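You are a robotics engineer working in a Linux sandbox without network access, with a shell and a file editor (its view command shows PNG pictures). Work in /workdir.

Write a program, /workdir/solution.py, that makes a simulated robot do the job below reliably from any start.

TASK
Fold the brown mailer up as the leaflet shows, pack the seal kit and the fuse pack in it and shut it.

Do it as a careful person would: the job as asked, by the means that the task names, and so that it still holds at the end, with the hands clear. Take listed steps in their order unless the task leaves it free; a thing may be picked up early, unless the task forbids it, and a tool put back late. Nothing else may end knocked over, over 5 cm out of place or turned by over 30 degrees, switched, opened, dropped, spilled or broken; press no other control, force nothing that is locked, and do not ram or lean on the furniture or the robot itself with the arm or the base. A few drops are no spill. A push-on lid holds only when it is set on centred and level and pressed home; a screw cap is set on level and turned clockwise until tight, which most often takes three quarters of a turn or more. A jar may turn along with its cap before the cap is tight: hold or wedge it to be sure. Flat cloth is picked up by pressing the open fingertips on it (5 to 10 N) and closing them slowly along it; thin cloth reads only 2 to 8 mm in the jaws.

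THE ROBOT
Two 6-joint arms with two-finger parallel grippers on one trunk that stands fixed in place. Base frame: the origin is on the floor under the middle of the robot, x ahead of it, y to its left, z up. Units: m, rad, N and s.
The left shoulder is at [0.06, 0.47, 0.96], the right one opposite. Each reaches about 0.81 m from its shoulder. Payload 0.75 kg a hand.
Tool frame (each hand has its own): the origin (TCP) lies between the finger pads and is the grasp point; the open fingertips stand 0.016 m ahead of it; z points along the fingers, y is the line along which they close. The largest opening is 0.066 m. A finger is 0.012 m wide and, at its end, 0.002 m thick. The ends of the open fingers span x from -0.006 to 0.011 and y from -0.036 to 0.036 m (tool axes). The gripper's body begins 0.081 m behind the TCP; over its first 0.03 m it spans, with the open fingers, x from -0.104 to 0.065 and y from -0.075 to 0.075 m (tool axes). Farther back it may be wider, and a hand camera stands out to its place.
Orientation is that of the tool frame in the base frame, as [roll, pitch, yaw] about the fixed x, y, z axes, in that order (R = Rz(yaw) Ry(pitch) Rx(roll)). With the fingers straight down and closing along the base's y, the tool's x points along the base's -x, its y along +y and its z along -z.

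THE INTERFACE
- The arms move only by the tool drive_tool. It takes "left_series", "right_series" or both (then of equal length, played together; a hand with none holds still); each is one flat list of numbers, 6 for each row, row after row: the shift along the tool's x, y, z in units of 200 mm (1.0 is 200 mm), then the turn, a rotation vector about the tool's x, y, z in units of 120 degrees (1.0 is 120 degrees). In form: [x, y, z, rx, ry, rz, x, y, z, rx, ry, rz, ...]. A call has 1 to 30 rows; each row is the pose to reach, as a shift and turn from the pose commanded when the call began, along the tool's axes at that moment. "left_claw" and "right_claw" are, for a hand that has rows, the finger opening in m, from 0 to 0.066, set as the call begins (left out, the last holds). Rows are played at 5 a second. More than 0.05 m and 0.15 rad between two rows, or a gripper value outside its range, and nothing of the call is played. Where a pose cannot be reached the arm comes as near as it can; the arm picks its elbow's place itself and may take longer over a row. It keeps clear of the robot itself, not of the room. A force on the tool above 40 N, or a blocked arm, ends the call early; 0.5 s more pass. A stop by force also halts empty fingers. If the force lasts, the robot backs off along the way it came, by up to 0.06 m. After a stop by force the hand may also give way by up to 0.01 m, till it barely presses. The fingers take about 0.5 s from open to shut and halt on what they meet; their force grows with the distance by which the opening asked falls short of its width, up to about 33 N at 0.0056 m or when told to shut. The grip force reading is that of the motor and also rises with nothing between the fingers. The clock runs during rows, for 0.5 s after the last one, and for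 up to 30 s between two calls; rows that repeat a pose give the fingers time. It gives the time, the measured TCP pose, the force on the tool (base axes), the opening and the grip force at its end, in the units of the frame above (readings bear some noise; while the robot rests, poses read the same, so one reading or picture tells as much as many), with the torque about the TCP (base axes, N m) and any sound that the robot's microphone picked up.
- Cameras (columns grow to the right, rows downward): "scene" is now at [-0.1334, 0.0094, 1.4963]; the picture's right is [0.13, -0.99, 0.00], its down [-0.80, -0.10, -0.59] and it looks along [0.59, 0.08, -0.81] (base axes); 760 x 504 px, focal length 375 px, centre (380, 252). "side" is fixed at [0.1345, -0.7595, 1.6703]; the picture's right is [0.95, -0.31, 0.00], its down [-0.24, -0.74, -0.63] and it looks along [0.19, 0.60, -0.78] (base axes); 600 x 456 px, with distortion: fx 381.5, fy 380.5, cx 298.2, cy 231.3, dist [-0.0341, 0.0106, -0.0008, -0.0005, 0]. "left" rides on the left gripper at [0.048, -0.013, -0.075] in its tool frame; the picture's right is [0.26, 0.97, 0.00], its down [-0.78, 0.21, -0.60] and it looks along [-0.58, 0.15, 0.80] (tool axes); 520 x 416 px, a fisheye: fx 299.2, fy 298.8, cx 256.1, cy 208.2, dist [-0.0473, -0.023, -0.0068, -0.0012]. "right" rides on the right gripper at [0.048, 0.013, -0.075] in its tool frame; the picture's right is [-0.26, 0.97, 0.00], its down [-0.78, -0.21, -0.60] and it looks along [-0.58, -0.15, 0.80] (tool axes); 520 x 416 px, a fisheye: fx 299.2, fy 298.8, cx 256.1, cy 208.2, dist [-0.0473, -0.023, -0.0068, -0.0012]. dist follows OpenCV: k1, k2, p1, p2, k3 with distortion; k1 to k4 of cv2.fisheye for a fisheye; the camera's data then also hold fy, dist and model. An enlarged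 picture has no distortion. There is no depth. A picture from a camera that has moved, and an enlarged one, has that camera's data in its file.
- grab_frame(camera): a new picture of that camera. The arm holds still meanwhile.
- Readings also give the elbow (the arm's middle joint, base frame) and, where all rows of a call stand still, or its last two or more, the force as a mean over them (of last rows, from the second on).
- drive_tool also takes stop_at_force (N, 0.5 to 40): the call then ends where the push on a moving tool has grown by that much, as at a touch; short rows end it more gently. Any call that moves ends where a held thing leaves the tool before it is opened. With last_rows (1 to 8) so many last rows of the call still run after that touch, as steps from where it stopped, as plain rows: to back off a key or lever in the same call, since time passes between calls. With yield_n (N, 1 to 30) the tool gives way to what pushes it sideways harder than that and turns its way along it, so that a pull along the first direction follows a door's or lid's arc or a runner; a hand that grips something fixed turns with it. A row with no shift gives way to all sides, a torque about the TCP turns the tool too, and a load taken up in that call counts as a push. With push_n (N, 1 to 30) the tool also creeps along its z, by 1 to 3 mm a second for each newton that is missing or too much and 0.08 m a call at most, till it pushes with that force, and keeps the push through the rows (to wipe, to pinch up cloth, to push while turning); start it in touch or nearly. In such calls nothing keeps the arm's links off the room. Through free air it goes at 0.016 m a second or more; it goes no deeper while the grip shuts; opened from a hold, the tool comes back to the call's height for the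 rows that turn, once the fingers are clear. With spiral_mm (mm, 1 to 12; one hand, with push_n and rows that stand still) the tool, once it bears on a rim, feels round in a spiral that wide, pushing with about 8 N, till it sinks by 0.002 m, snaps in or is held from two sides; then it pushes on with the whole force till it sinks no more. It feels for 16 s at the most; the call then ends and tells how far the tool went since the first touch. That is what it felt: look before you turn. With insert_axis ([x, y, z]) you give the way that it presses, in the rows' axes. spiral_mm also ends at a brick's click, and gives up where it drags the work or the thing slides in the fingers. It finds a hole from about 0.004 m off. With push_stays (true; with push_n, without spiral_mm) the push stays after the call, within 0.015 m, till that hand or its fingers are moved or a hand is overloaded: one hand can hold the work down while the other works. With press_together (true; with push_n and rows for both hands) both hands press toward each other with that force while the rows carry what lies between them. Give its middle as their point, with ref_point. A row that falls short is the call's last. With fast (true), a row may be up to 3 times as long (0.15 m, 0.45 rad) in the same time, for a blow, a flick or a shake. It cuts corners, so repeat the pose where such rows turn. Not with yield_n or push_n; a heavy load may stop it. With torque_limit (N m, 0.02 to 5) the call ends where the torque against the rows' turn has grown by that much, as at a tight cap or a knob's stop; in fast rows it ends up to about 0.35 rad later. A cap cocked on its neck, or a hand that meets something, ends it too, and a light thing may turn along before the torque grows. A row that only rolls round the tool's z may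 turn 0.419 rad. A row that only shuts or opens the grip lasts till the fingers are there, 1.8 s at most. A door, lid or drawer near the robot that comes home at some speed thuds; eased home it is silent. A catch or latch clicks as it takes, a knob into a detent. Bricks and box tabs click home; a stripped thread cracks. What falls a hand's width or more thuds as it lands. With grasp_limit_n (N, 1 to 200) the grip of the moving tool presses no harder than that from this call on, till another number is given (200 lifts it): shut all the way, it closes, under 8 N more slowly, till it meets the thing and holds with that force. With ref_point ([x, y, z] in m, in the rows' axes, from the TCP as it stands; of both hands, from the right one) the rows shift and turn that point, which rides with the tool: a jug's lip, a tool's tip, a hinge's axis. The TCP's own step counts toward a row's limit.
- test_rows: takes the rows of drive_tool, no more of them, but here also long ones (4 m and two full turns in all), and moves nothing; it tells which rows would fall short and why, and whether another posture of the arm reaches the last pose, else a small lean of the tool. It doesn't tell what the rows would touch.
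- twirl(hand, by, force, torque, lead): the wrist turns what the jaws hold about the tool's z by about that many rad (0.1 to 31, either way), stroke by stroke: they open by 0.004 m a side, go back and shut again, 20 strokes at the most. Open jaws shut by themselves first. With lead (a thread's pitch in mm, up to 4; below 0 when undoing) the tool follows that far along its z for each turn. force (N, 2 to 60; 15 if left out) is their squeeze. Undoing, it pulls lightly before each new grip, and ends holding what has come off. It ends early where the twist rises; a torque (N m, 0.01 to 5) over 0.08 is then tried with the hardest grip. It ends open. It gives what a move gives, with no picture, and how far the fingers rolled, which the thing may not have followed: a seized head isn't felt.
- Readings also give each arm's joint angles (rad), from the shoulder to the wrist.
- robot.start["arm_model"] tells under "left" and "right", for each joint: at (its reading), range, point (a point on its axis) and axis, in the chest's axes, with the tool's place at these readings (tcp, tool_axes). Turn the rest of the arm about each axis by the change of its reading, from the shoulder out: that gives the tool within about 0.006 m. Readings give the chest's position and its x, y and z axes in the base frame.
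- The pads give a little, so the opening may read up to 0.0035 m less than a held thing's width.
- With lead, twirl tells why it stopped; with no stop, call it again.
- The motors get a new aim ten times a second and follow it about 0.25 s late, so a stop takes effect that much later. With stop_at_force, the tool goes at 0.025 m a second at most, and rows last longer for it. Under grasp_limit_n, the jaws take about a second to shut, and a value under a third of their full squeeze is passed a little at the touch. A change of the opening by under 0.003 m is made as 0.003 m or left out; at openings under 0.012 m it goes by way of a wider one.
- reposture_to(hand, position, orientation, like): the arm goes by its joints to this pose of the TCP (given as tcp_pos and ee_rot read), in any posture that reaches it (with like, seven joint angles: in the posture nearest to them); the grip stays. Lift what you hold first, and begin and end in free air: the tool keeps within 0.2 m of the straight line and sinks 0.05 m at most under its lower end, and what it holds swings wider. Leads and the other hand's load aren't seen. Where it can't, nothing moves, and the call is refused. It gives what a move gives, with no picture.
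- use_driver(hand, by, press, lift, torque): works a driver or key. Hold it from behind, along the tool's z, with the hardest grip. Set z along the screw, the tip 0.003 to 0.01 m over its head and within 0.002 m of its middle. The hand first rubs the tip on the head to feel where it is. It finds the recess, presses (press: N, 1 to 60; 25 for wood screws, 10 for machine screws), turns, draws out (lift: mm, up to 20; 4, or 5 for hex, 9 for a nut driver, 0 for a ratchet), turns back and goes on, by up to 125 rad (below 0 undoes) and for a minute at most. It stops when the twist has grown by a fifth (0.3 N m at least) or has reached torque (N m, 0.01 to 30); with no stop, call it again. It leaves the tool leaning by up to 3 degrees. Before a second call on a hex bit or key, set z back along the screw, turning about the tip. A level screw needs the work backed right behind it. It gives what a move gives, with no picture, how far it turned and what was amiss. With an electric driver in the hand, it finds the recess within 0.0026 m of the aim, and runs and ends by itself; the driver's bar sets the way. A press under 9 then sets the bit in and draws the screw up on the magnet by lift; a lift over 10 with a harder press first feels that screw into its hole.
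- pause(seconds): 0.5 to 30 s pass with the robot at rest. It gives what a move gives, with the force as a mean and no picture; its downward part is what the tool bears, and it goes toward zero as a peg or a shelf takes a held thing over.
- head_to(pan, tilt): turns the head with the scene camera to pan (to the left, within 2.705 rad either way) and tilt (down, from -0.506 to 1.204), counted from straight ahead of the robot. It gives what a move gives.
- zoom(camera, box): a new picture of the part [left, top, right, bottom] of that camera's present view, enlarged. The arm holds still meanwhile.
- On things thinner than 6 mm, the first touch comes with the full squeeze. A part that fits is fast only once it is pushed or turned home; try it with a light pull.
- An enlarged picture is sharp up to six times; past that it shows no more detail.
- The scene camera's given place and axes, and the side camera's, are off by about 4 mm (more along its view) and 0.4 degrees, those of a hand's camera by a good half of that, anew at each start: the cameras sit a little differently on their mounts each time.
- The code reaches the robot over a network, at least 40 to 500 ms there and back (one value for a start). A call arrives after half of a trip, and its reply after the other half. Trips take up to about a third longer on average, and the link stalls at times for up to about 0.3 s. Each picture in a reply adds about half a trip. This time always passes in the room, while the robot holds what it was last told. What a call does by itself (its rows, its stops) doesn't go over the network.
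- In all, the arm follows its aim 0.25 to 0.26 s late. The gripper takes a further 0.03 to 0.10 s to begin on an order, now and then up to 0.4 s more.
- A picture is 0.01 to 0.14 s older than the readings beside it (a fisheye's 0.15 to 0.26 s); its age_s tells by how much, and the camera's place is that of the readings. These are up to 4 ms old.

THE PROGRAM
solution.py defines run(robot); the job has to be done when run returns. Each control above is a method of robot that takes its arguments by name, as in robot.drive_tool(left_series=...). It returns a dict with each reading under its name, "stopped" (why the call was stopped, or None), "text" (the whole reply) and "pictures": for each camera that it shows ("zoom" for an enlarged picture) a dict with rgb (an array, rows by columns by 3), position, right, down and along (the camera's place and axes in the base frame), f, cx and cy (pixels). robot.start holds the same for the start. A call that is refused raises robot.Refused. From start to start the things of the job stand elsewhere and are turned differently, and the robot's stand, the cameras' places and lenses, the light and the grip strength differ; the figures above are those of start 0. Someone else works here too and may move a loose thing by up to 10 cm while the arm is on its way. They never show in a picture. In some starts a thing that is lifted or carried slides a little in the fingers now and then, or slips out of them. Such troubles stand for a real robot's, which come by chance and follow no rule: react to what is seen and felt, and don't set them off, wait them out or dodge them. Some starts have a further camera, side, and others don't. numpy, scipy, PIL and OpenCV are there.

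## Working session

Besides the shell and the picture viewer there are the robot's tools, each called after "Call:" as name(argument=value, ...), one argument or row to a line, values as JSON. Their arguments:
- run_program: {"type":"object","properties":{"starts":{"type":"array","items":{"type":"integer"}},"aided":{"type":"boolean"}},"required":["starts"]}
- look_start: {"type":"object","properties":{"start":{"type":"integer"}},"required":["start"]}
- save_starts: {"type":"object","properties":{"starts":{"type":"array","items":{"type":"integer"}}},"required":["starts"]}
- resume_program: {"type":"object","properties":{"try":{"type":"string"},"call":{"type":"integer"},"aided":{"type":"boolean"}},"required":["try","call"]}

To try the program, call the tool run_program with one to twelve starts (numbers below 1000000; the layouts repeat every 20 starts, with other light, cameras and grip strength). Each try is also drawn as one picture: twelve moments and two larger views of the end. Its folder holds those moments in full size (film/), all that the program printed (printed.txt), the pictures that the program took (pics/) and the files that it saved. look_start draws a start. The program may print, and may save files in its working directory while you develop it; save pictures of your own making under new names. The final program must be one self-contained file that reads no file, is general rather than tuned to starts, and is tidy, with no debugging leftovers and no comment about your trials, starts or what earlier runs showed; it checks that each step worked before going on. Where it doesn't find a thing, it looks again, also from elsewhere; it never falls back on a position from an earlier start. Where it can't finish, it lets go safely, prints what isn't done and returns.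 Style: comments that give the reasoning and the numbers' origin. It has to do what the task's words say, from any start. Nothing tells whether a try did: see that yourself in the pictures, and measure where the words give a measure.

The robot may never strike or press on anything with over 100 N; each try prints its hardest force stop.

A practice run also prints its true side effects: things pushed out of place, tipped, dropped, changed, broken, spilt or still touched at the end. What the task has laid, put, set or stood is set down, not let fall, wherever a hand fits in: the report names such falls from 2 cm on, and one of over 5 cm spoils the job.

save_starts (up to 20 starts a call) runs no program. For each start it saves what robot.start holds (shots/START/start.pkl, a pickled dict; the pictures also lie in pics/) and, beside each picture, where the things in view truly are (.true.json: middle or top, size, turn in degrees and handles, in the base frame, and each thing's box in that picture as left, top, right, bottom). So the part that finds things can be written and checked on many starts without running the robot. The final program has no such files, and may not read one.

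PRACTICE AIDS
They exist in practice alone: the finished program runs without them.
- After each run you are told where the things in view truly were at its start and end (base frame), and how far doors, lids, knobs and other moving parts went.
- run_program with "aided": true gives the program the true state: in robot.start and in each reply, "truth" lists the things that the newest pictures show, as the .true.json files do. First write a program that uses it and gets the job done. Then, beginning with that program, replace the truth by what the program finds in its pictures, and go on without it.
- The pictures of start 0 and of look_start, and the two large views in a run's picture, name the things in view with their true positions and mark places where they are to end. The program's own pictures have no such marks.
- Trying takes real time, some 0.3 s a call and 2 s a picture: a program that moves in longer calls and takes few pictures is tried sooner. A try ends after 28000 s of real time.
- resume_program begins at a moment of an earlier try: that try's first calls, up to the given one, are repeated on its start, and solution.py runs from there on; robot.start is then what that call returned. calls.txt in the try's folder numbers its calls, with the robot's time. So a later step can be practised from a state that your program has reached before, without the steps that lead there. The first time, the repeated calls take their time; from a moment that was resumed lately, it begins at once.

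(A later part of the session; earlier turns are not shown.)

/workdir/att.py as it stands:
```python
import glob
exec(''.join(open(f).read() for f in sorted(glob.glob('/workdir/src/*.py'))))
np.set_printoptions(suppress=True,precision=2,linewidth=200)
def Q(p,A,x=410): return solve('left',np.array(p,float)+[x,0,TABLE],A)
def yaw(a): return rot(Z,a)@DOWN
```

```bash
cd /workdir; cat over.py real.py tmp/all.py; for s in 8 4 18; do echo "=== $s"; cat runs/056_start$s/log.txt; done
```

```text
# ---- dev overlay: truth instead of vision
LONG={'front':'front wall','back':'back wall','lid':'lid','tuck':'tuck flap'}
for s_ in SIDE:
    for a_,b_ in(('front ear',)*2,('back ear',)*2,('wing','lid wing'),('outer','outer wall'),('top','wall top'),('inner','inner wall')): LONG[s_+' '+a_]=s_+' '+b_
TR={}; LAST={}
def remember(r):
    TR.update({t['name'].replace('brown mailer ',''):t for t in r.get('truth',[])}); LAST['n']=LAST.get('n',-1)+1; LAST['t']=r.get('time',LAST.get('t'))
    if r.get('pictures'): LAST['pic']=list(r['pictures'].values())[0]; LAST['seen']=[t['name'] for t in r.get('truth',[])]
    if r.get('stopped'): print('STOP',LAST['n'],r['stopped'][:90])
    for k in r:
        if 'reach' in k or 'body' in k or 'sound' in k or 'heard' in k: print('  >',LAST['n'],k,str(r[k])[:100])
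    return r
class Spy:
    def __init__(s,robot): s.r=robot; s.start=remember(robot.start); s.Refused=robot.Refused
    def __getattr__(s,n): return lambda **k:(snapshot(),remember(getattr(s.r,n)(**k)))[1]
def true_state():
    m=TR['brown mailer']; psi=m['yaw']+90
    if 'left outer wall' in TR and 'right outer wall' in TR:
        d=np.array(TR['left outer wall']['pivot'])-TR['right outer wall']['pivot']; psi+=np.clip(np.degrees(np.arctan2(-d[0],d[1]))-psi,-.5,.5)
    return dict(x=m['centre'][0]*1000,y=m['centre'][1]*1000,yaw=psi,**{n:TR.get(l,{}).get('now',89. if n in('back','front') and TR.get('left outer wall',{}).get('now',0)>80 else 0.) for n,l in LONG.items()})
def brief(st): return '%.0f %.0f %.1f | '%(st['x'],st['y'],st['yaw'])+' '.join('%s=%.0f'%(''.join(w[0] for w in n.split()) if ' ' in n else n,st[n]) for n in LONG if abs(st[n]-LAST.get('st',{}).get(n,0))>1.5)
def tell(s,tag):
    st=true_state(); print(LAST['n'],'%.0fs'%LAST['t'],tag,brief(st),'tilt %s'%TR['brown mailer']['tilt'] if TR['brown mailer']['tilt'] else '','w',*[round(s.arms[h].width) for h in SIDE],'e',*[round(np.linalg.norm(s.arms[h].pose()[0]-s.arms[h].aim()[0])) for h in SIDE])
    LAST['st']={n:st[n] if abs(st[n]-LAST.get('st',{}).get(n,0))>1.5 else LAST.get('st',{}).get(n,0) for n in LONG}
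FIX=[0,0,0,0,0]; SHOTS=[]
def fix(x,y,yaw):
    p=rot(Z,FIX[4])@[x-FIX[0],y-FIX[1],0]; return p[0]+FIX[2],p[1]+FIX[3],yaw+FIX[4]
def fixed_state():
    st=true_state(); st['x'],st['y'],st['yaw']=fix(st['x'],st['y'],st['yaw']); return st
def true_item(n): return np.array(fix(TR[n]['centre'][0]*1000,TR[n]['centre'][1]*1000,TR[n]['yaw']))
def record(s,tag,pts):
    import copy
    if not REAL: return
    s.sight.zoom(pts); SHOTS.append(dict(tag=tag,n=LAST['n'],pic=LAST['pic'],arms={h:dict(a.__dict__) for h,a in s.arms.arm.items()},twist=s.sight.twist,state=fixed_state(),seen=LAST['seen'],items={n:true_item(n) for n in CARTONS if n in TR}))
def look(s,tag=''):
    record(s,tag,np.r_[corners((230,-250,740),(600,250,740)),[[560,0,985]]])
    tell(s,tag); s.state=fixed_state()
    if tag in('packed',): print('   ',[(TR[n]['centre'],TR[n]['yaw'],TR[n].get('tilt')) for n in CARTONS])
def find(s,n):
    record(s,'wide '+n,corners((220,-560,740),(760,560,740))); record(s,'near '+n,carton_body((260,260,0),(*true_item(n)[:2],0))); return true_item(n)
cal0=Job.calibrate
def calibrate(s):
    cal0(s); st=true_state(); FIX[:]=st['x'],st['y'],s.state['x'],s.state['y'],s.state['yaw']-st['yaw']; print('cal',np.round(FIX,1),*[(s.arms[h].offset*1000).round() for h in SIDE])
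Job.look=look; Job.tell=tell; Job.find=find; Job.calibrate=calibrate; REAL=False

def trace(j,shift=-33):
    go=j.go
    def go2(hand,*a,**k):
        go(hand,*a,**k); e=j.arms[hand].pose()[0]-j.arms[hand].aim()[0]; print('   ',LAST['n'],hand,j.tip(hand,shift).round(1),'e',e.round(1),brief(true_state()))
    j.go=go2
Job.trace=trace
np.set_printoptions(suppress=True)

LOG={}
import pickle
def snapshot():
    j=LAST.get('job')
    if j: LOG[LAST['n']]=pickle.dumps((LAST['n'],{h:a.__dict__ for h,a in j.arms.arm.items()},{k:v for k,v in j.sight.__dict__.items() if k not in('robot','arms','whole','debug')},{k:v for k,v in j.__dict__.items() if k not in('robot','arms','sight','go','look')},FIX,TR))
def restore(j,z):
    n,A,S,J,F,T=pickle.loads(z); LAST['n']+=n; FIX[:]=F; TR.update({**T,**TR}); j.sight.__dict__.update(S); j.__dict__.update(J)
    for h in A: j.arms[h].__dict__.update(A[h])
"""real.py [stay=RUN:n] stmts|file.py ... : build solution.py for an aided run (prints go to log.txt)"""
import sys,glob,pickle
src=''.join(open(f).read() for f in sorted(glob.glob('src/*.py')))+open('over.py').read()
stay=[a[5:].split(':') for a in sys.argv if a.startswith('stay=')]; sys.argv=[a for a in sys.argv if not a.startswith('stay=')]
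if stay:
    D=glob.glob(f'runs/{stay[0][0]}*')[0]; L=pickle.load(open(D+'/log.pkl','rb')); src+='\nSTAY=%r\n'%L[int(stay[0][1])]
else: src+='\nSTAY=None\n'
src+='''
import pickle,builtins,traceback
REAL=True; OUT=open('log.txt','w')
def print(*a): builtins.print(*a,file=OUT,flush=True)
def run(robot):
    j=Job(Spy(robot)); LAST['job']=j
    if STAY: restore(j,STAY)
    def side(): j.robot.zoom(camera='side',box=[190,100,400,260])
    try:
'''+''.join('        %s\n'%a for x in sys.argv[1:] for a in (open(x).read().splitlines() if x.endswith('.py') else [x]))+'''    except Failed as e: print('FAILED',e); j.look('failed')
    except Exception: print(traceback.format_exc()[-600:])
    finally: pickle.dump(LOG,open('log.pkl','wb')); pickle.dump(SHOTS,open('shots.pkl','wb'))
'''
open('solution.py','w').write(src)
j.calibrate(); j.look('cal')
for n in CARTONS: j.clear_away(n)
j.look('clear'); j.slide_blank(); j.raise_wall('back'); j.raise_wall('front'); j.fold_side('left'); j.fold_side('right')
for n in CARTONS: j.pack(n)
j.fold_wings(); j.tuck_in(); j.press_lid()
=== 8
cal [254.  -29.  250.2 -30.3  -0.3] [ -9.  -1.   5.   7. -39.  18.] [-12.  -4.   6.  24.  31. -38.]
51 72s cal 254 -29 23.7 |   w 66 66 e 3 2
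54 86s hover seal kit 254 -29 23.7 |   w 66 66 e 2 2
56 90s gripped 254 -29 23.7 |   w 51 66 e 2 2
58 95s set 254 -29 23.7 |   w 51 66 e 1 2
64 107s hover fuse pack 254 -29 23.7 |   w 60 66 e 4 0
66 112s gripped 254 -29 23.7 |   w 60 47 e 4 3
68 116s set 254 -29 23.7 |   w 60 47 e 4 3
72 123s clear 254 -29 23.7 |   w 60 56 e 4 4
78 139s slid 302 0 0.3 |   w 66 66 e 3 4
82 152s   z 0.5 302 0 0.3 |   w 66 0 e 2 4
83 154s   met [-0.3 -0.5  0. ] 302 0 0.3 |   w 66 0 e 1 3
85 159s pried 302 0 0.3 | lbe=24  w 66 0 e 3 4
92 179s lifted 301 0 0.3 | back=89 lid=-44 lbe=-4  w 2 0 e 4 4
95 185s up 301 0 0.3 | back=81 lid=-23 lbe=-1  w 2 0 e 1 3
97 190s both 301 0 0.5 |   w 2 2 e 1 1
98 193s carried 410 3 -0.3 | rbe=-2 tilt 1 w 2 2 e 1 3
100 197s pushed 407 3 -0.6 | back=118 lbe=-28 rbe=-29  w 2 2 e 7 4
101 210s over 407 2 -0.6 |   w 2 2 e 7 4
106 220s back 412 1 0.0 | back=82 lid=-21 lbe=-1 rbe=-9  w 24 24 e 1 2
111 238s   z 0.4 412 1 0.0 |   w 66 0 e 2 5
112 240s   met [-0.9 -1.  -0.1] 412 1 0.3 |   w 66 0 e 1 5
114 245s pried 412 1 0.3 | lfe=23  w 66 0 e 3 5
121 262s lifted 412 1 0.3 | front=94 lfe=-5  w 2 0 e 3 5
124 268s up 415 0 0.5 | front=80 lfe=0 tilt 2 w 2 0 e 2 3
127 278s both 414 -1 0.3 |  tilt 2 w 2 2 e 2 1
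128 280s carried 415 0 0.0 |  tilt 2 w 2 2 e 2 2
130 284s pushed 417 0 0.6 | front=148 lfe=-24 rfe=-25  w 3 3 e 4 6
131 297s over 417 0 0.6 |   w 3 3 e 4 5
136 306s front 415 0 0.0 | front=81 lfe=-2 rfe=-9  w 24 24 e 3 4
142 328s ear 415 -1 0.0 | back=71 lbe=124  w 0 0 e 2 3
145 337s ear 415 -1 0.0 | front=72 lfe=138 lbe=66  w 0 0 e 4 3
148 342s ears 415 -1 0.0 | lfe=73  w 0 0 e 3 3
150 347s   z 0.5 415 -1 0.0 |   w 66 0 e 2 3
151 349s   met [-1.4 -0.3 -0.2] 415 -1 0.0 |   w 66 0 e 1 3
153 357s pried 415 -1 0.0 | lt=2 li=10  w 66 0 e 2 3
158 369s free 415 -1 0.0 | back=69 lbe=68 lo=47 lt=3  w 40 0 e 1 3
162 378s held 415 -1 0.0 | lfe=107 lbe=107 lo=95 lt=46 li=47  w 50 0 e 5 3
166 387s pulled 413 -1 -0.3 | front=90 back=66 lfe=90 lbe=97 lo=90 lt=44 li=55  w 50 2 e 3 2
172 398s pulled 415 -1 0.0 | back=74 lbe=90  w 50 2 e 2 3
173 400s down 415 -1 0.0 | back=91 lt=65 li=75  w 50 2 e 2 3
179 411s pinched 419 -10 1.2 | back=86 lt=68 li=112  w 10 30 e 2 2
185 420s locked 338 205 14.1 | front=83 back=78 lfe=82 lbe=77 lo=51 lt=40 li=64 tilt 59 w 40 30 e 4 2
FAILED a pose is out of the right arm's reach(0, array([0.71, 1.24, 0.71, 1.03, 0.96, 0.32]))
190 434s failed 329 207 6.7 | back=72 lfe=78 lbe=66 lo=40 lt=42 li=71  w 0 0 e 3 4
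=== 4
cal [330.   10.  325.9  11.2   0.2] [  5.  -3.   1. -24.  38. -48.] [ -1.   2.  -1.  14.  -2. -71.]
51 58s cal 330 10 25.9 |   w 66 66 e 4 4
54 70s hover seal kit 330 10 25.9 |   w 66 66 e 2 4
56 74s gripped 330 10 25.9 |   w 51 66 e 2 4
58 79s set 330 10 25.9 |   w 51 66 e 4 4
64 89s hover fuse pack 330 10 25.9 |   w 60 66 e 2 3
66 94s gripped 330 10 25.9 |   w 60 47 e 2 1
68 100s set 330 10 25.9 |   w 60 48 e 2 1
72 106s clear 330 10 25.9 |   w 60 56 e 3 3
78 119s slid 303 -1 -0.3 |   w 66 66 e 2 2
82 131s   z -0.6 303 -1 -0.3 |   w 66 0 e 6 4
83 133s   met [-1.5 -0.9 -0. ] 303 -1 -0.3 |   w 66 0 e 2 4
85 138s pried 304 -1 -0.3 | lbe=17  w 66 0 e 1 4
93 158s lifted 303 0 1.5 | back=88 lid=-40 lbe=-5  w 2 0 e 8 6
96 163s up 301 -2 1.5 | back=80 lid=-20 lbe=-2  w 2 0 e 6 4
98 168s both 302 -3 1.7 |   w 2 2 e 6 1
99 171s carried 412 0 0.0 |  tilt 1 w 2 2 e 3 2
101 175s pushed 405 -2 0.9 | back=117 lbe=-30 rbe=-28  w 2 2 e 5 6
102 187s over 406 -2 0.9 |   w 2 2 e 4 5
107 195s back 413 0 -0.5 | back=81 lid=-18 lbe=-1 rbe=-10  w 24 24 e 1 1
112 212s   z -0.7 413 0 -0.3 |   w 66 0 e 2 3
113 214s   met [-1.2 -1.2 -0.1] 413 0 -0.3 |   w 66 0 e 2 3
115 218s pried 413 0 -0.3 | lfe=22  w 66 0 e 3 3
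122 234s lifted 413 0 -0.3 | front=94 lfe=-6  w 2 0 e 3 3
125 239s up 415 -1 0.5 | front=81 lfe=-0 tilt 2 w 2 0 e 2 3
128 248s both 414 -2 0.0 |  tilt 2 w 2 2 e 2 2
129 249s carried 415 -4 0.3 | rfe=-2 tilt 2 w 2 2 e 3 3
131 253s pushed 417 -4 0.6 | front=147 lfe=-24 rfe=-25  w 3 3 e 3 6
132 266s over 417 -4 0.9 |   w 3 3 e 3 6
137 274s front 416 -3 0.0 | front=81 lfe=-1 rfe=-9  w 24 24 e 2 3
143 293s ear 416 -3 0.0 | back=71 lbe=120  w 0 0 e 2 3
146 302s ear 416 -3 0.0 | front=71 lfe=138 lbe=63  w 0 0 e 4 3
149 306s ears 416 -3 0.0 | lfe=73  w 0 0 e 2 3
151 311s   z -0.6 416 -3 0.0 |   w 66 0 e 2 3
152 313s   met [-0.3 -1.3  0.1] 416 -3 0.0 |   w 66 0 e 1 3
154 320s pried 416 -3 0.0 | lt=2 li=16  w 66 0 e 1 3
159 331s free 416 -3 0.0 | back=68 lbe=66 lo=45  w 40 0 e 1 3
163 338s held 416 -3 0.0 | lfe=104 lbe=105 lo=94 lt=47 li=46  w 50 0 e 4 3
167 346s pulled 414 -4 -0.3 | front=91 lfe=90 lbe=97 lo=90 li=52  w 50 2 e 3 2
173 356s pulled 415 -4 0.3 | back=72 lbe=90  w 50 2 e 2 4
174 358s down 415 -4 0.3 | back=91 lt=84 li=54  w 50 2 e 2 4
180 366s pinched 420 -11 0.5 | back=87 lt=69 li=111  w 10 30 e 3 1
  > 182 heard click, click
186 374s locked 419 -9 1.2 | lt=80 li=99  w 40 30 e 2 1
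192 396s ear 419 -9 1.2 | back=89 rbe=158  w 0 0 e 5 3
196 408s ear 419 -9 1.2 | rfe=172 rbe=91  w 0 0 e 5 4
199 413s ears 419 -9 1.2 | rfe=100  w 0 0 e 5 3
201 417s   z 0.0 419 -9 1.2 |   w 0 66 e 5 4
202 419s   met [-1.4  0.3  0.2] 419 -9 1.2 |   w 0 66 e 5 1
204 426s pried 419 -9 1.2 | ri=19  w 0 66 e 5 1
209 437s free 419 -9 1.2 | ro=90 ri=21  w 0 40 e 5 1
213 445s held 419 -9 1.2 | ro=87 rt=56 ri=47  w 0 50 e 5 1
216 452s down 419 -9 1.2 | rfe=96 ro=90 rt=92  w 0 50 e 2 1
219 456s pinched 424 2 0.5 | rfe=90 rt=69 ri=111  w 0 10 e 2 3
  > 221 heard click, click
225 463s locked 424 0 0.0 | rbe=90 rt=80 ri=100  w 0 40 e 2 3
229 469s hover seal kit 424 0 0.0 |   w 66 40 e 1 4
231 473s gripped 424 0 0.0 |   w 51 40 e 2 4
234 482s set 424 0 0.0 |   w 51 40 e 3 4
238 490s packed 423 0 0.3 | front=89  w 60 40 e 4 4
    [([0.425, -0.001, 0.752], 90.0, 0), ([0.422, -0.396, 0.749], 90.0, 0)]
242 494s hover fuse pack 423 0 0.0 |   w 60 66 e 4 2
244 498s gripped 423 0 0.0 |   w 60 48 e 4 3
247 507s set 423 0 0.0 |   w 60 48 e 4 2
251 514s packed 423 0 0.0 |   w 60 57 e 4 4
    [([0.425, -0.001, 0.752], 90.0, 0), ([0.424, -0.002, 0.771], 91.0, 0)]
256 528s in 423 1 -0.6 | lid=-13 lw=90 rw=88  w 2 2 e 3 2
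261 535s out 418 2 2.9 | back=91 lid=51 lw=88 rw=90  w 40 2 e 1 2
267 548s held 418 1 3.5 | rw=88  w 2 0 e 1 3
268 553s over 421 -1 0.5 | lid=56 tuck=101 tilt 5 w 4 0 e 7 2
FAILED a pose is out of the left arm's reach(2, array([-0.74,  0.58,  2.21, -2.47,  0.84,  3.05]))
269 553s failed 421 -1 0.5 |  tilt 5 w 4 0 e 7 2
=== 18
cal [326.  144.  328.3 144.   -0.1] [ 21.  -3.   4. -56. -17.  -7.] [-15.  -8.   5.  62. -37. -35.]
51 72s cal 326 144 -8.5 |   w 66 66 e 5 5
54 86s hover seal kit 326 144 -8.5 |   w 66 66 e 2 4
56 91s gripped 326 144 -8.5 |   w 51 66 e 3 4
58 95s set 326 144 -8.5 |   w 51 66 e 4 4
64 107s hover fuse pack 326 144 -8.5 |   w 60 66 e 2 3
66 112s gripped 326 144 -8.5 |   w 60 47 e 2 2
68 118s set 326 144 -8.5 |   w 60 47 e 2 3
72 124s clear 326 144 -8.5 |   w 60 56 e 2 4
78 142s slid 318 106 -5.3 |   w 66 66 e 2 4
82 155s   z 0.9 318 106 -5.3 |   w 66 0 e 3 4
83 157s   met [-1.9 -0.7  0.2] 318 105 -5.3 |   w 66 0 e 2 4
85 163s pried 318 105 -5.3 | lbe=16  w 66 0 e 2 4
92 182s lifted 318 106 -2.6 | back=85 lid=-28 lbe=-5  w 3 0 e 6 6
95 189s up 318 104 -3.0 | back=80 lid=-13  w 2 0 e 4 2
97 196s both 318 102 -3.2 |   w 2 2 e 3 2
98 199s carried 405 1 -0.6 | back=82 lbe=-1 rbe=-2  w 2 2 e 2 2
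100 204s pushed 402 -1 -0.6 | back=117 lbe=-29 rbe=-29  w 2 2 e 7 6
101 216s over 402 -1 -0.6 |   w 2 2 e 7 6
106 225s back 407 -1 -0.9 | back=81 lbe=-0 rbe=-10  w 24 24 e 3 3
111 243s   z 1.8 407 -1 -0.9 |   w 66 0 e 3 4
112 246s   met [ 0.9 -1.5  0.1] 408 -1 -0.3 |   w 66 0 e 2 4
114 251s pried 408 -1 -0.3 | lfe=15  w 66 0 e 3 4
STOP 116 stopped in row 5 (left hand): the force on the tool passed its limit at 40 N (the readings
FAILED stopped in row 5 (left hand): the force on the tool passed its limit at 40 N (the readings are from after the stop); the commanded pose is now the measured one
117 255s failed 408 -1 -0.3 |   w 39 0 e 0 0
```

```bash
cd /workdir; ls runs/056_start3 runs/056_start3/pics | head -60; sed -n '1,12p' runs/056_start3/calls.txt | cut -c1-220; grep -n '' runs/056_start18/calls.txt | sed -n '112,120p' | cut -c1-330; cat tmp/cal2.py
```

```text
runs/056_start3:
calls.txt
film
film.png
log.pkl
log.txt
pics
printed.txt
shots.pkl
solution.py

runs/056_start3/pics:
000_left.json
000_left.png
000_right.json
000_right.png
000_scene.json
000_scene.png
000_side.json
000_side.png
002_scene.json
002_scene.png
005_zoom.json
005_zoom.png
009_left.json
009_left.png
013_left.json
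013_left.png
016_left.json
016_left.png
020_left.json
020_left.png
024_left.json
024_left.png
027_left.json
027_left.png
031_left.json
031_left.png
036_right.json
036_right.png
040_right.json
040_right.png
043_right.json
043_right.png
047_right.json
047_right.png
051_right.json
051_right.png
054_right.json
054_right.png
058_right.json
058_right.png
060_zoom.json
060_zoom.png
062_zoom.json
062_zoom.png
1 1.3 s head_to
2 1.6 s grab_frame
3 3.8 s reposture_to
4 6.2 s reposture_to
5 6.6 s zoom
6 9.9 s drive_tool
7 11.2 s pause
8 11.5 s grab_frame
9 14.4 s drive_tool
10 15.7 s pause
11 16.0 s grab_frame
12 18.2 s drive_tool
112:112 245.6 s drive_tool
113:113 249.2 s drive_tool
114:114 250.6 s drive_tool
115:115 253.4 s drive_tool
116:116 255.1 s drive_tool
117:117 255.4 s zoom
import sys,pickle,time,os; sys.path.insert(0,'/workdir')
from att import *
np.set_printoptions(precision=1)
if not os.path.exists('tmp/cal2.pkl'):
  O={}
  for st in (3,8,18):
    D=pickle.load(open(f'/workdir/runs/055_start{st}/cal.pkl','rb'))
    v=View(D['blank']); v.hide([DECK]); pose,n=find_blank(v)
    S=[Sighting(v)]+[Sighting(View(p),h,q) for h,q,p in D['tour']]
    x,m=adjust(S,pose); O[st]=S,x,D['truth']
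  pickle.dump(O,open('tmp/cal2.pkl','wb'))
O=pickle.load(open('tmp/cal2.pkl','rb'))
from sim import layout
data=[]
for st,(S,x,T) in O.items():
    T={k.replace('brown mailer ',''):t for k,t in layout(st).items()}
    C={'brown mailer':(0,0),'left inner wall':(0,200),'right inner wall':(0,-200),'left wall top':(0,165.5),'right wall top':(0,-165.5),'left outer wall':(0,130),'right outer wall':(0,-130),'back wall':(91,0),'front wall':(-91,0),'lid':(179.7,0),'tuck flap':(264.5,0)}
    K=[k for k in C if k in T]; f=least_squares(lambda p:(on_table(np.array([(*C[k],1) for k in K]),p)-[np.array(T[k]['centre'])*1000 for k in K]).ravel(),x[:3]); pose=f.x; print(st,pose.round(2),x[:3].round(2))
    for h in SIDE:
        rows=[]; k=9 if h=='left' else 21; last=None
        for s in S:
            if s.hand!=h: continue
            d=np.sign(s.reading-(last if last is not None else solve(h,np.array([330,520.*SIDE[h],960]),DOWN))); last=s.reading
            if s.found<100: continue
            cam=twisted(s.camera(x[k:k+6]),x[k+6:k+12]); r=s.misfit(cam,pose); q=s.reading+x[k:k+6]; p,R,A,P=chain(h,q)
            tw=lambda t,w:s.weight@np.r_[t@cam[1],np.degrees(w)@cam[1]]
            J=np.array([tw(np.cross(a,cam[0]-o),a) for a,o in zip(A,P)]).T; Mt=s.weight
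            r=r-J@x[k:k+6]-Mt@x[k+6:k+12]; g=np.cross(A,P[3]+100*R[:,2]-15*R[:,0]-P)[:,2]
            B={'off':J*JOINT_SPREAD,'mount':Mt*MOUNT_SPREAD,'base':np.array([tw(e,0*e) for e in np.eye(3)]).T*3,'basexy':np.array([tw(e,0*e) for e in np.eye(3)[:2]]).T*3,
               'roll':np.array([tw(np.cross(e,cam[0]-P[0]),e) for e in (X,Y)]).T*0.005,'len':np.array([tw(unit(P[2]-P[1]),0*X),tw(A[3],0*X)]).T*2,
               'flex':J*g*np.array([0,2,3,10,10,30])*1e-5,'lashg':J*np.tanh(g/5)*0.005,'lashd':J*d*0.003,'lash1':(J*d*0.003)[:,:1],'lash6':(J*np.tanh(g/3)*0.005)[:,5:],'scale':J*(q-[0,0,1.5,0,0,0])*0.005}
            rows.append((r,B))
        data.append((st,h,np.concatenate([r for r,_ in rows]),{n:np.vstack([B[n] for _,B in rows]) for n in rows[0][1]}))
for ex in ([],['base'],['basexy'],['roll'],['len'],['flex'],['lashg'],['lashd'],['lash1'],['lash6'],['scale'],['base','roll'],['base','flex'],['base','lashg'],['base','lashd'],['base','scale']):
    L=[];Cs=[]
    for st,h,r,B in data:
        A=np.hstack([B[n] for n in ['off','mount']+ex]); H=A.T@A+np.eye(A.shape[1]); c=-np.linalg.solve(H,A.T@r); L.append((((r+A@c)**2).sum()+c@c,np.linalg.slogdet(H)[1])); Cs.append(c[12:])
    L=np.array(L); print(ex,L[:,0].round(),'chi %.0f ev %.0f'%(L[:,0].sum(),L.sum()))
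    if ex in(['base'],['flex'],['len']): print(*Cs)
```

```bash
cd /workdir; cat sim.py loc.py setst.py last.sh mont.py att.py
```

```text
"""Local stand-in for the robot (my own rough model)."""
import sys,json,glob,pickle,time,mujoco,os
for f in('a_base','b_arm','c_mailer'): exec(open(f'/workdir/src/{f}.py').read())
LONG={'front':'front wall','back':'back wall','lid':'lid','tuck':'tuck flap'}
for s_ in SIDE:
    for a_,b_ in(('front ear',)*2,('back ear',)*2,('wing','lid wing'),('outer','outer wall'),('top','wall top'),('inner','inner wall')): LONG[s_+' '+a_]=s_+' '+b_
V=lambda v:' '.join('%.6g'%x for x in np.ravel(v)); M=lambda v:V(np.array(v,float)/1000)
ITEMS={'seal kit':(125,52,19),'fuse pack':(110,48,18)}
def layout(st):
    T={}
    for f in glob.glob(f'/workdir/shots/{st%20}/pics/*.true.json'):
        for t in json.load(open(f))['things']: T.setdefault(t['name'],t)
    return T
def build(st,P):
    T=layout(st); m=T['brown mailer']; psi=m['yaw']+90; meshes=[]
    def mesh(pts): meshes.append(f'<mesh name="m{len(meshes)}" vertex="{M(pts)}"/>'); return f'm{len(meshes)-1}'
    def panel(n):
        par,way,cr,o=PANELS[n]; area=cv2.contourArea(o.astype(np.float32))
        c=f'name="{n}" mass="{area*0.5e-6}" friction="{P["card"]}" contype="2" conaffinity="3" rgba=".85 .65 .42 1"'
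        g=f'<geom type="box" pos="{M([*o.mean(0),THICK/2])}" size="{M([*np.abs(o-o.mean(0)).min(0),THICK/2])}" {c}/>' if len(o)==4 else f'<geom type="mesh" mesh="{mesh([[*p,z] for p in o for z in(0,THICK)])}" {c}/>'
        k=P['k']*np.linalg.norm(o[0]-o[-1])/1000
        j=f'<joint name="{n}" pos="{M(way*cr+Z*THICK/2)}" axis="{V(np.cross(way,Z))}" stiffness="{k}" damping="{k*0.02}" armature="3e-5" frictionloss="{k*0.105}" solimpfriction="0.99 0.99 0.001" solreffriction="0.005 1" range="-90 {110 if n[-3:] in ("top","ner") else 175}" solreflimit="0.005 1" solimplimit="0.99 0.998 0.001"/>' if par else '<freejoint name="floor"/>'
        pos='' if par else f'pos="{m["centre"][0]} {m["centre"][1]} 0.74" euler="0 0 {psi}"'
        return f'<body name="{n}" {pos}>{j}{g}'+''.join(panel(c) for c in PANELS if PANELS[c][0]==n)+'</body>'
    def arm(h):
        K=STIFFNESS/1000; J=lambda i,ax:f'<joint name="{h}{i}" axis="{ax}" damping="{K[i]*0.1}" armature="{K[i]*0.002}" frictionloss="{K[i]*FRICTION[i]}" solimpfriction="0.99 0.99 0.001" solreffriction="0.005 1"/>'
        ct='contype="4" conaffinity="11"' if h=='left' else 'contype="8" conaffinity="7"'
        G=lambda n,x:f'<geom name="{h}:{n}" {x} {ct} mass="0.05" friction="{P["finger"]}" rgba=".2 .2 .22 1"/>'
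        box=lambda n,lo,hi:G(n,f'gap="{P["near"]/1000}" type="box" pos="{M((np.array(lo)+hi)/2+[0,0,HAND])}" size="{M((np.array(hi)-lo)/2)}"')
        fing=''.join(f'<body gravcomp="1"><joint name="{h}f{s}" type="slide" axis="0 {s} 0" damping="60" armature="0.2"/>'+G(f'finger{s}',f'type="mesh" condim="4" priority="1" solref="0.012 1" solimp="0.98 0.998 0.001" mesh="{mesh([[x*w,s*y,HAND-d] for d,w,ys in((0.1,6,(0.6,2)),(4,7,(0.6,3.5)),(63,28,(10,26)),(88,20,(10,26))) for x in(1,-1) for y in ys])}"')+''.join(G(f'finger{s}{x}{d}',f'type="sphere" size="0.001" pos="{M([x*5,s*0.9,HAND-d])}" priority="1"').replace('mass="0.05"','mass="0"') for x in(1,-1) for d in(1,4))+'</body>' for s in(1,-1))
        hand=box('rail',(-30,-75,-116),(25,75,-91))+box('motor',(-25,-25,-200),(25,25,-116))+box('d405',(-115,-22,-151),(-60,22,-106))+box('mount',(-60,-15,-151),(-25,15,-125))+box('fish',(40,-13*SIDE[h]-11,-110),(65,-13*SIDE[h]+11,-86))
        return f'''<body pos="{M(shoulder(h))}" gravcomp="1">{J(0,"0 0 1")}{J(1,"0 1 0")}{G("upper",f'type="box" pos="0.01 0 .16" size=".03 .035 .16"')}
<body pos="{M([UPPER_X,0,UPPER_Z])}" gravcomp="1">{J(2,"0 1 0")}{J(3,"0 0 1")}{G("fore",'type="box" pos="0 0 .15" size=".022 .035 .16"')}
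<body pos="0 0 .3" gravcomp="1">{J(4,"0 1 0")}{J(5,"0 0 1")}{hand}{fing}</body></body></body>'''
    lf=[max(.6,m['centre'][0]+.305)+.045,m['centre'][1]+.07,.872]
    items=''.join(f'<body name="{n}" pos="{T[n]["centre"][0]} {T[n]["centre"][1]} {0.74+s[2]/2000}" euler="0 0 {T[n]["yaw"]}"><freejoint name="{n}"/><geom name="{n}" type="box" size="{M(np.array(s)/2)}" mass="0.04" friction="0.5" contype="1" conaffinity="3" rgba="{c} 1"/></body>' for (n,s),c in zip(ITEMS.items(),('.15 .35 .7','.95 .75 .15')))
    body=panel('floor')+arm('left')+arm('right')
    act=''.join(f'<position joint="{h}{i}" kp="{STIFFNESS[i]/1000}"/>' for h in SIDE for i in range(6))+''.join(f'<position joint="{h}f{s}" kp="11800" forcerange="-{P["grip"]} {P["grip"]}"/>' for h in SIDE for s in(1,-1))
    return f'''<mujoco><option timestep="0.002" integrator="implicitfast" cone="elliptic" impratio="10" iterations="30" tolerance="1e-7"><flag multiccd="enable"/></option>
<default><geom solref="0.005 1" solimp="0.99 0.998 0.001"/></default><asset>{''.join(meshes)}</asset><worldbody>
<geom name="table" type="plane" pos="0.5 0 0.74" size=".39 .6 .1" friction="{P['table']}" contype="1" conaffinity="3" rgba=".33 .3 .3 1"/>
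<geom name="deck" type="box" pos="0 0 0.823" size=".18 .6 .01" contype="1" conaffinity="3" rgba=".28 .27 .27 1"/>
<geom name="leaflet" type="box" pos="{V(lf)}" xyaxes="{V(rot(Y,18)[:,:2].T)}" size=".002 .21 .139" contype="1" conaffinity="3" rgba="1 .95 .88 1"/>
{items}{body}</worldbody><equality>{''.join(f'<joint joint1="{h}f1" joint2="{h}f-1" solref="0.005 1" solimp="0.99 0.99 0.001"/>' for h in SIDE)}</equality><actuator>{act}</actuator></mujoco>'''
class Sim:
    class Refused(Exception): pass
    def __init__(s,st,**P):
        s.P=P={'card':.5,'finger':.6,'table':.55,'k':1.,'set':1.,'grip':30,'off':0,'near':6,**P}; s.m=m=mujoco.MjModel.from_xml_string(build(st,P)); s.d=d=mujoco.MjData(m)
        real=pickle.load(open(f'/workdir/shots/{st%20}/start.pkl','rb')); s.rng=np.random.default_rng(st)
        s.ix={h:[m.joint(f'{h}{i}').qposadr[0] for i in range(6)] for h in SIDE}; s.names=[n for n in PANELS if n!='floor']; s.hx=[m.joint(n).qposadr[0] for n in s.names]
        s.off={h:s.rng.normal(size=6)*[.015,.015,.015,.04,.04,.04]*P['off'] for h in SIDE}
        s.qc={h:Arm(h,real).reading for h in SIDE}; s.claw={h:.033 for h in SIDE}; s.n=0; s.film=[]; s.locked=set(); s.touch={}; s.view=None
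        for i,h in enumerate(SIDE):
            d.qpos[s.ix[h]]=s.qc[h]+s.off[h]; d.ctrl[6*i:6*i+6]=s.target(h)
            for k in(1,-1): d.joint(f'{h}f{k}').qpos=.033
        d.ctrl[12:]=.033; s.gn=[m.geom(i).name for i in range(m.ngeom)]; s.faces={}; s.run(0.2); s.start=s.out()
        s.cam=dict(position=np.array([-0.1356,0,1.4944]),along=np.array([np.cos(.95),0,-np.sin(.95)]),right=np.array([0,-1.,0]),f=375.,cx=380.,cy=252.); s.cam['down']=np.cross(s.cam['along'],s.cam['right'])
    def save(s): return dict(qpos=s.d.qpos.copy(),ctrl=s.d.ctrl.copy(),spring=s.m.qpos_spring.copy(),stiff=s.m.jnt_stiffness.copy(),t=s.d.time,o=(dict(s.qc),dict(s.claw),s.n,set(s.locked)))
    def load(s,z): s.d.qpos[:]=z['qpos']; s.d.ctrl[:]=z['ctrl']; s.m.qpos_spring[:]=z['spring']; s.m.jnt_stiffness[:]=z['stiff']; s.d.time=z['t']; s.qc,s.claw,s.n,s.locked=z['o']; mujoco.mj_forward(s.m,s.d); s.start=s.out()
    def target(s,h):
        q=s.qc[h]; tip,R,A,O=chain(h,q); return q-SAG*np.cross(A,O[3]+100*R[:,2]-O)[:,2]+s.off[h]
    def run(s,T):
        m,d=s.m,s.d; c0=d.ctrl[:12].copy(); c1=np.r_[s.target('left'),s.target('right')]; n=max(1,int(round(T/0.04))); cl=np.repeat([s.claw['left'],s.claw['right']],2); Fs=[]
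        for i in range(n):
            d.ctrl[:12]=c0+(c1-c0)*(i+1)/n; d.ctrl[12:]+=np.clip(cl-d.ctrl[12:],-.0027,.0027)
            if i>20 and abs(d.qvel).max()<0.05: d.time+=0.04
            else: mujoco.mj_step(m,d,20)
            if i>=n-5: Fs.append(s.forces())
            a=np.degrees(d.qpos[s.hx]); r=np.degrees(m.qpos_spring[s.hx]); e=a-r; sg=np.sign(e); f=s.P['set']
            for e0,c,rate in((20.3,.55*f,1),(13.7,.6*f,.008)):
                r=r+rate*sg*np.maximum(0,abs(a-r)-e0-(1/c-1)*abs(r))*c
            m.qpos_spring[s.hx]=np.radians(r)
        for h in SIDE:
            b=d.body(h+' inner'); f=d.body('floor'); p=f.xmat.reshape(3,3).T@(b.xpos+b.xmat.reshape(3,3)@[0,.229*SIDE[h],.0014]-f.xpos)*1000
            if h not in s.locked and abs(p[1]*SIDE[h]-91.8)<1.8 and p[2]<7 and d.joint(h+' inner').qpos>1:
                s.locked.add(h); print('   click',h)
                for k in(' outer',' top',' inner'): j=m.joint(h+k); m.qpos_spring[j.qposadr]=np.pi/2; j.stiffness=3
        F={h:np.median([f[h] for f in Fs],0) for h in SIDE}
        s.F=F
        if s.view: s.film.append((s.n+1,d.qpos.copy()))
        return max(np.linalg.norm(f) for f in F.values())
    def forces(s):
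        m,d=s.m,s.d
        F={h:np.zeros(3) for h in SIDE}; w=np.zeros(6)
        for i in range(d.ncon):
            c=d.contact[i]; a,b=s.gn[c.geom1],s.gn[c.geom2]
            if ':' in a+b or {a,b}&{'leaflet','deck'} or({a,b}&set(ITEMS) and not {a,b}<={'table','floor',*ITEMS}):
                mujoco.mj_contactForce(m,d,i,w); f=c.frame.reshape(3,3).T@w[:3]
                for g,k in((a,-1),(b,1)):
                    if ':' in g: F[g.split(':')[0]]+=k*f
                if 'finger' not in a+b or {a,b}&{'leaflet','deck'}: s.touch[a+'/'+b]=max(s.touch.get(a+'/'+b,-99),round(float(w[0]),1) if w[0]>0 else -round(float(c.dist)*1000))
        return F
    def state(s):
        f=s.d.body('floor'); R=f.xmat.reshape(3,3)
        return dict(x=f.xpos[0]*1000,y=f.xpos[1]*1000,yaw=np.degrees(np.arctan2(R[1,0],R[0,0])),**dict(zip(s.names,np.degrees(s.d.qpos[s.hx]))))
    def out(s,stopped=None,pics={}):
        d=s.d; r={'stopped':stopped,'pictures':pics,'time':d.time,'text':''}; s.n+=1
        if s.touch: print('   touch',s.n,' '.join('%s=%s'%(k.replace('left','L').replace('right','R'),'%gN'%v if v>0 else '%gmm'%-v) for k,v in s.touch.items())); s.touch={}
        for h in SIDE if not pics else ():
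            q=d.qpos[s.ix[h]]-s.off[h]; p,R=chain(h,q)[:2]; g=-SIDE[h]
            r[h+'_tcp_pos']=(p-TIP*R[:,2])/1000; r[h+'_ee_rot']=Rotation.from_matrix(R).as_euler('xyz'); r[h+'_joint angles']=np.insert(q*[g,1,1,g,1,g],2,0); r[h+'_gripper_width']=max(0,2*d.joint(h+'f1').qpos[0])
        T=[]
        for n,b in(('brown mailer','floor'),*((k,k) for k in ITEMS)):
            R=d.body(b).xmat.reshape(3,3); T.append(dict(name=n,centre=d.body(b).xpos.round(3).tolist(),yaw=round(np.degrees(np.arctan2(R[1,0],R[0,0]))-90*(b=='floor'),1),tilt=round(np.degrees(np.arccos(min(1,R[2,2]))))))
        for n in s.names: T.append(dict(name='brown mailer '+LONG[n],now=round(float(np.degrees(d.joint(n).qpos[0])),1),pivot=d.joint(n).xanchor.round(3).tolist()))
        r['truth']=T; return r
    def drive_tool(s,**k):
        H=[h for h in SIDE if h+'_series' in k]; rows={}; warn=set(); lim=3 if k.get('fast') else 1
        for h in H:
            p0,R0=chain(h,s.qc[h])[:2]; p0=p0-TIP*R0[:,2]; pp,RR=p0,R0; q=s.qc[h]; rows[h]=[]
            for r in np.reshape(k[h+'_series'],(-1,6)):
                p=p0+R0@r[:3]*200; R=R0@Rotation.from_rotvec(r[3:]*120,degrees=True).as_matrix(); q1=solve(h,p+TIP*R[:,2],R,q)
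                if np.linalg.norm(p-pp)>50*lim or Rotation.from_matrix(RR.T@R).magnitude()>0.15*lim: raise s.Refused('row too long %.1f %.3f'%(np.linalg.norm(p-pp),Rotation.from_matrix(RR.T@R).magnitude()))
                if min((q1-Q_MIN).min(),(Q_MAX-q1).min())<0.12: warn.add(h+' limit q%d'%(1+np.argmin(np.minimum(q1-Q_MIN,Q_MAX-q1))))
                if q1[4]<0.2: warn.add(h+' singular')
                if abs(q1-q).max()>0.4: warn.add(h+' jump')
                pp,RR,q=p,R,q1; rows[h].append(q)
            assert len(rows[h])<=30
            if h+'_claw' in k: s.claw[h]=k[h+'_claw']/2 if k[h+'_claw']>0 else -0.002
        if warn: print('   WARN',s.n+1,warn)
        stop=None
        for i in range(len(rows[h])):
            for h in H: s.qc[h]=rows[h][i]
            F=s.run(0.2)
            if s.P.get('trace')==s.n+1: print('    ',i,*[f.round(1) for f in s.F.values()],*['%s=%.0f'%kv for kv in s.state().items() if abs(kv[1])>2])
            if F>35:
                stop='force'; print('   STOP',s.n+1,'row',i,{h:f.round() for h,f in s.F.items()})
                for h in SIDE: s.qc[h]=s.d.qpos[s.ix[h]]-s.off[h]
                break
        s.run(0.8); return s.out(stop)
    def reposture_to(s,hand,position,orientation,like=None):
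        R=Rotation.from_euler('xyz',orientation).as_matrix(); q=solve(hand,np.array(position)*1000+TIP*R[:,2],R); q0=s.qc[hand]
        for t in np.linspace(0,1,8): s.qc[hand]=q0+(q-q0)*t; s.run(0.2)
        s.run(0.8); return s.out()
    def pause(s,seconds): s.run(seconds+0.3); return s.out()
    def head_to(s,pan,tilt): return s.out()
    def grab_frame(s,camera): s.d.time+=0.5; return s.out(pics={camera:dict(s.cam,rgb=s.render(s.cam,760,504))})
    def zoom(s,camera,box):
        l,t,r,b=box; k=min(760/(r-l),504/(b-t)); c=dict(s.cam,f=375*k,cx=(380-l)*k,cy=(252-t)*k); s.d.time+=0.5
        return s.out(pics={'zoom':dict(c,rgb=s.render(c,int((r-l)*k),int((b-t)*k)))})
    def polys(s,g):
        if g not in s.faces:
            from scipy.spatial import ConvexHull
            m=s.m; k=m.geom_dataid[g]
            P=m.mesh_vert[m.mesh_vertadr[k]:][:m.mesh_vertnum[k]].astype(float) if m.geom_type[g]==7 else np.array([[x,y,z] for x in(1,-1) for y in(1,-1) for z in((0,-1) if m.geom_type[g]==0 else(1,-1))])*m.geom_size[g]
            F=[]
            for e in ConvexHull(P).equations:
                if any(n@e[:3]>0.9999 for _,n in F): continue
                Q=P[abs(P@e[:3]+e[3])<2e-5]; c=Q-Q.mean(0); a=c[0]; F.append((Q[np.argsort(np.arctan2(c@np.cross(e[:3],a),c@a))],e[:3]))
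            s.faces[g]=F
        return s.faces[g]
    def render(s,c,W,H,lines=False):
        im=np.full((H,W,3),170,np.uint8); zb=np.zeros((H,W),np.float32); C=np.array([c['right'],c['down'],c['along']]); L=unit([-.3,.25,1])
        for g in range(s.m.ngeom):
            if s.m.geom_type[g]==2: continue
            if lines and s.gn[g].split(':')[-1] in('upper','leaflet','fore'): continue
            R=s.d.geom_xmat[g].reshape(3,3); t=C@(s.d.geom_xpos[g]-c['position'])
            for Q,n in s.polys(g):
                P=Q@(C@R).T+t; nc=C@R@n; k=nc@P[0]
                if k>=-1e-6: continue
                if P[:,2].min()<0.05:
                    O=[]
                    for a,b in zip(P,np.roll(P,-1,0)):
                        if a[2]>=.05: O.append(a)
                        if (a[2]<.05)!=(b[2]<.05): O.append(a+(b-a)*(.05-a[2])/(b[2]-a[2]))
                    if not O: continue
                    P=np.array(O)
                uv=P[:,:2]/P[:,2:]*c['f']+[c['cx']-.5,c['cy']-.5]; x0,y0=np.maximum(0,np.floor(uv.min(0))).astype(int); x1,y1=np.minimum([W,H],np.ceil(uv.max(0))+1).astype(int)
                if x1<=x0 or y1<=y0: continue
                gx=np.arange(x0,x1,dtype=np.float32)[None]; gy=np.arange(y0,y1,dtype=np.float32)[:,None]; dist=None; mid=uv.mean(0)
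                for a,b in zip(uv,np.roll(uv,-1,0)):
                    e=unit([a[1]-b[1],b[0]-a[0]]); e*=np.sign(e@(mid-a)); dd=float(e[0])*(gx-float(a[0]))+float(e[1])*(gy-float(a[1])); dist=dd if dist is None else np.minimum(dist,dd)
                iz=(float(nc[0]/k/c['f'])*(gx+.5-float(c['cx']))+float(nc[2]/k))+float(nc[1]/k/c['f'])*(gy+.5-float(c['cy'])); mk=(dist>0)&(iz>zb[y0:y1,x0:x1])
                col=s.m.geom_rgba[g,:3]*255*(0.62+0.38*(R@n)@L)*(2 if lines and ':' in s.gn[g] else 1)
                zb[y0:y1,x0:x1][mk]=iz[mk]; im[y0:y1,x0:x1][mk]=col
                if lines: im[y0:y1,x0:x1][mk&(dist<0.6)]=col*0.5
        return im if lines else cv2.GaussianBlur(im,(0,0),0.7)
    def sheet(s,out,az=180,el=30,at=(0,0,60),span=420,n=12,cols=4,calls=None,W=360,H=270):
        F=[f for f in s.film if not calls or calls[0]<=f[0]<=calls[1]]; q=s.d.qpos.copy(); ims=[]
        for i in np.linspace(0,len(F)-1,n).round().astype(int):
            s.d.qpos[:]=F[i][1]; mujoco.mj_kinematics(s.m,s.d); a=-np.array([cos(az)*cos(el),sin(az)*cos(el),sin(el)]); r=unit(np.cross(a,Z))
            c=dict(position=s.d.body('floor').xpos+np.array(at)/1000-a*0.6,along=a,right=r,down=np.cross(a,r),f=W*600/span,cx=W/2,cy=H/2)
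            im=s.render(c,W,H,True); cv2.putText(im,str(F[i][0]),(3,14),0,.5,(255,255,0)); ims.append(im)
        s.d.qpos[:]=q; mujoco.mj_kinematics(s.m,s.d); cv2.imwrite(out,np.vstack([np.hstack(ims[i:i+cols]) for i in range(0,n,cols)])[:,:,::-1])
"""loc.py start from_snapshot steps... [-v az,el,span,first,last,n,z] [k=v]"""
import sys,glob,pickle,time,traceback
from sim import Sim
import os; os.system('rm -f tmp/a.png'); A=sys.argv[1:]; st=int(A[0]); P={a.split('=')[0]:float(a.split('=')[1]) for a in A if '=' in a}; view=A[A.index('-v')+1] if '-v' in A else None
G={}; exec(''.join(open(f).read() for f in sorted(glob.glob('src/*.py')))+open('over.py').read(),G)
s=Sim(st,**P); s.view=view
if P.get('clear',1) and A[1]=='-':
    for n,y in(('seal kit',.4),('fuse pack',-.4)): s.d.joint(n).qpos[:2]=.5,y*1.15
if A[1]!='-': s.load(pickle.load(open(f'tmp/snap_{st}_{A[1]}.pkl','rb')))
if A[1]=='-':
    for h in('left','right'): s.reposture_to(h,[.33,.52*G['SIDE'][h],.976],[3.1416,0,3.1416])
    s.start=s.out()
s.n=0; j=G['Job'](G['Spy'](s)); j.look('begin'); t=time.time()
for h in j.arms.arm: j.arms[h].command=s.qc[h]
try:
    for a in A[2:]:
        if a=='-v': break
        if '=' in a: continue
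        f,*args=a.split(':'); getattr(j,f)(*[x.replace('-',' ') for x in args])
        if not set(P)-{'trace','near'}: pickle.dump(s.save(),open(f'tmp/snap_{st}_{a}.pkl','wb'))
except Exception: print(traceback.format_exc()[-300:])
print('real %.0fs'%(time.time()-t))
if view:
    v=[float(x) for x in view.split(',')]; s.sheet('tmp/a.png',v[0],v[1],(0,v[7] if len(v)>7 else 0,v[6] if len(v)>6 else 70),v[2],int(v[5]) if len(v)>5 else 12,calls=v[3:5] or None)
"""setst.py name x y yaw k=v ... : make a local snapshot with these rest angles"""
import sys,pickle
from sim import *
s=Sim(6); d=s.d; A=sys.argv
d.joint('floor').qpos[:]=[float(A[2])/1000,float(A[3])/1000,.74,cos(float(A[4])/2),0,0,sin(float(A[4])/2)]
short={(''.join(w[0] for w in n.split()) if ' ' in n else n):n for n in LONG}
for a in A[5:]:
    k,v=a.split('='); v=[float(x) for x in v.split('/')]; j=s.m.joint(short[k]); d.qpos[j.qposadr]=np.radians(v[0]); s.m.qpos_spring[j.qposadr]=np.radians(v[-1])
for n,y in(('seal kit',.4),('fuse pack',-.4)): d.joint(n).qpos[:2]=.5,y*1.15
for i,h in enumerate(SIDE): s.qc[h]=solve(h,np.array([380,300.*SIDE[h],920]),rot(Z,-150*SIDE[h])@DOWN); d.qpos[s.ix[h]]=s.qc[h]; d.ctrl[6*i:6*i+6]=s.target(h)
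mujoco.mj_forward(s.m,d); s.run(0.04); s.run(2); print({k:round(v) for k,v in s.state().items() if abs(v)>1}); pickle.dump(s.save(),open(f'tmp/snap_6_{A[1]}.pkl','wb'))
#!/bin/bash
# last.sh cols width [first] [count] : montage of the newest run's pictures
cd /workdir; date; D=${D:-$(ls -d runs/* | sort -V | tail -1)}; echo $D
python mont.py tmp/a.png ${1:-3} ${2:-520} $(ls $D/pics/*.png | grep -v /000_ | sort -V | tail -n +${3:-1} | head -${4:-24})
import sys, cv2, numpy as np
def mont(files, out, cols=3, w=600, labels=None):
    ims=[]
    for i,f in enumerate(files):
        im=cv2.imread(f) if isinstance(f,str) else f
        h=int(im.shape[0]*w/im.shape[1]); im=cv2.resize(im,(w,h),interpolation=cv2.INTER_AREA)
        lab=labels[i] if labels else (f.split('/')[-1] if isinstance(f,str) else str(i))
        cv2.putText(im,lab,(4,16),0,0.5,(0,255,255),1)
        ims.append(im)
    H=max(i.shape[0] for i in ims)
    ims=[np.pad(i,((0,H-i.shape[0]),(0,0),(0,0))) for i in ims]
    while len(ims)%cols: ims.append(np.zeros_like(ims[0]))
    cv2.imwrite(out,np.vstack([np.hstack(ims[i:i+cols]) for i in range(0,len(ims),cols)]))
if __name__=='__main__':
    mont(sys.argv[4:],sys.argv[1],int(sys.argv[2]),int(sys.argv[3]))
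import glob
exec(''.join(open(f).read() for f in sorted(glob.glob('/workdir/src/*.py'))))
np.set_printoptions(suppress=True,precision=2,linewidth=200)
def Q(p,A,x=410): return solve('left',np.array(p,float)+[x,0,TABLE],A)
def yaw(a): return rot(Z,a)@DOWN
```

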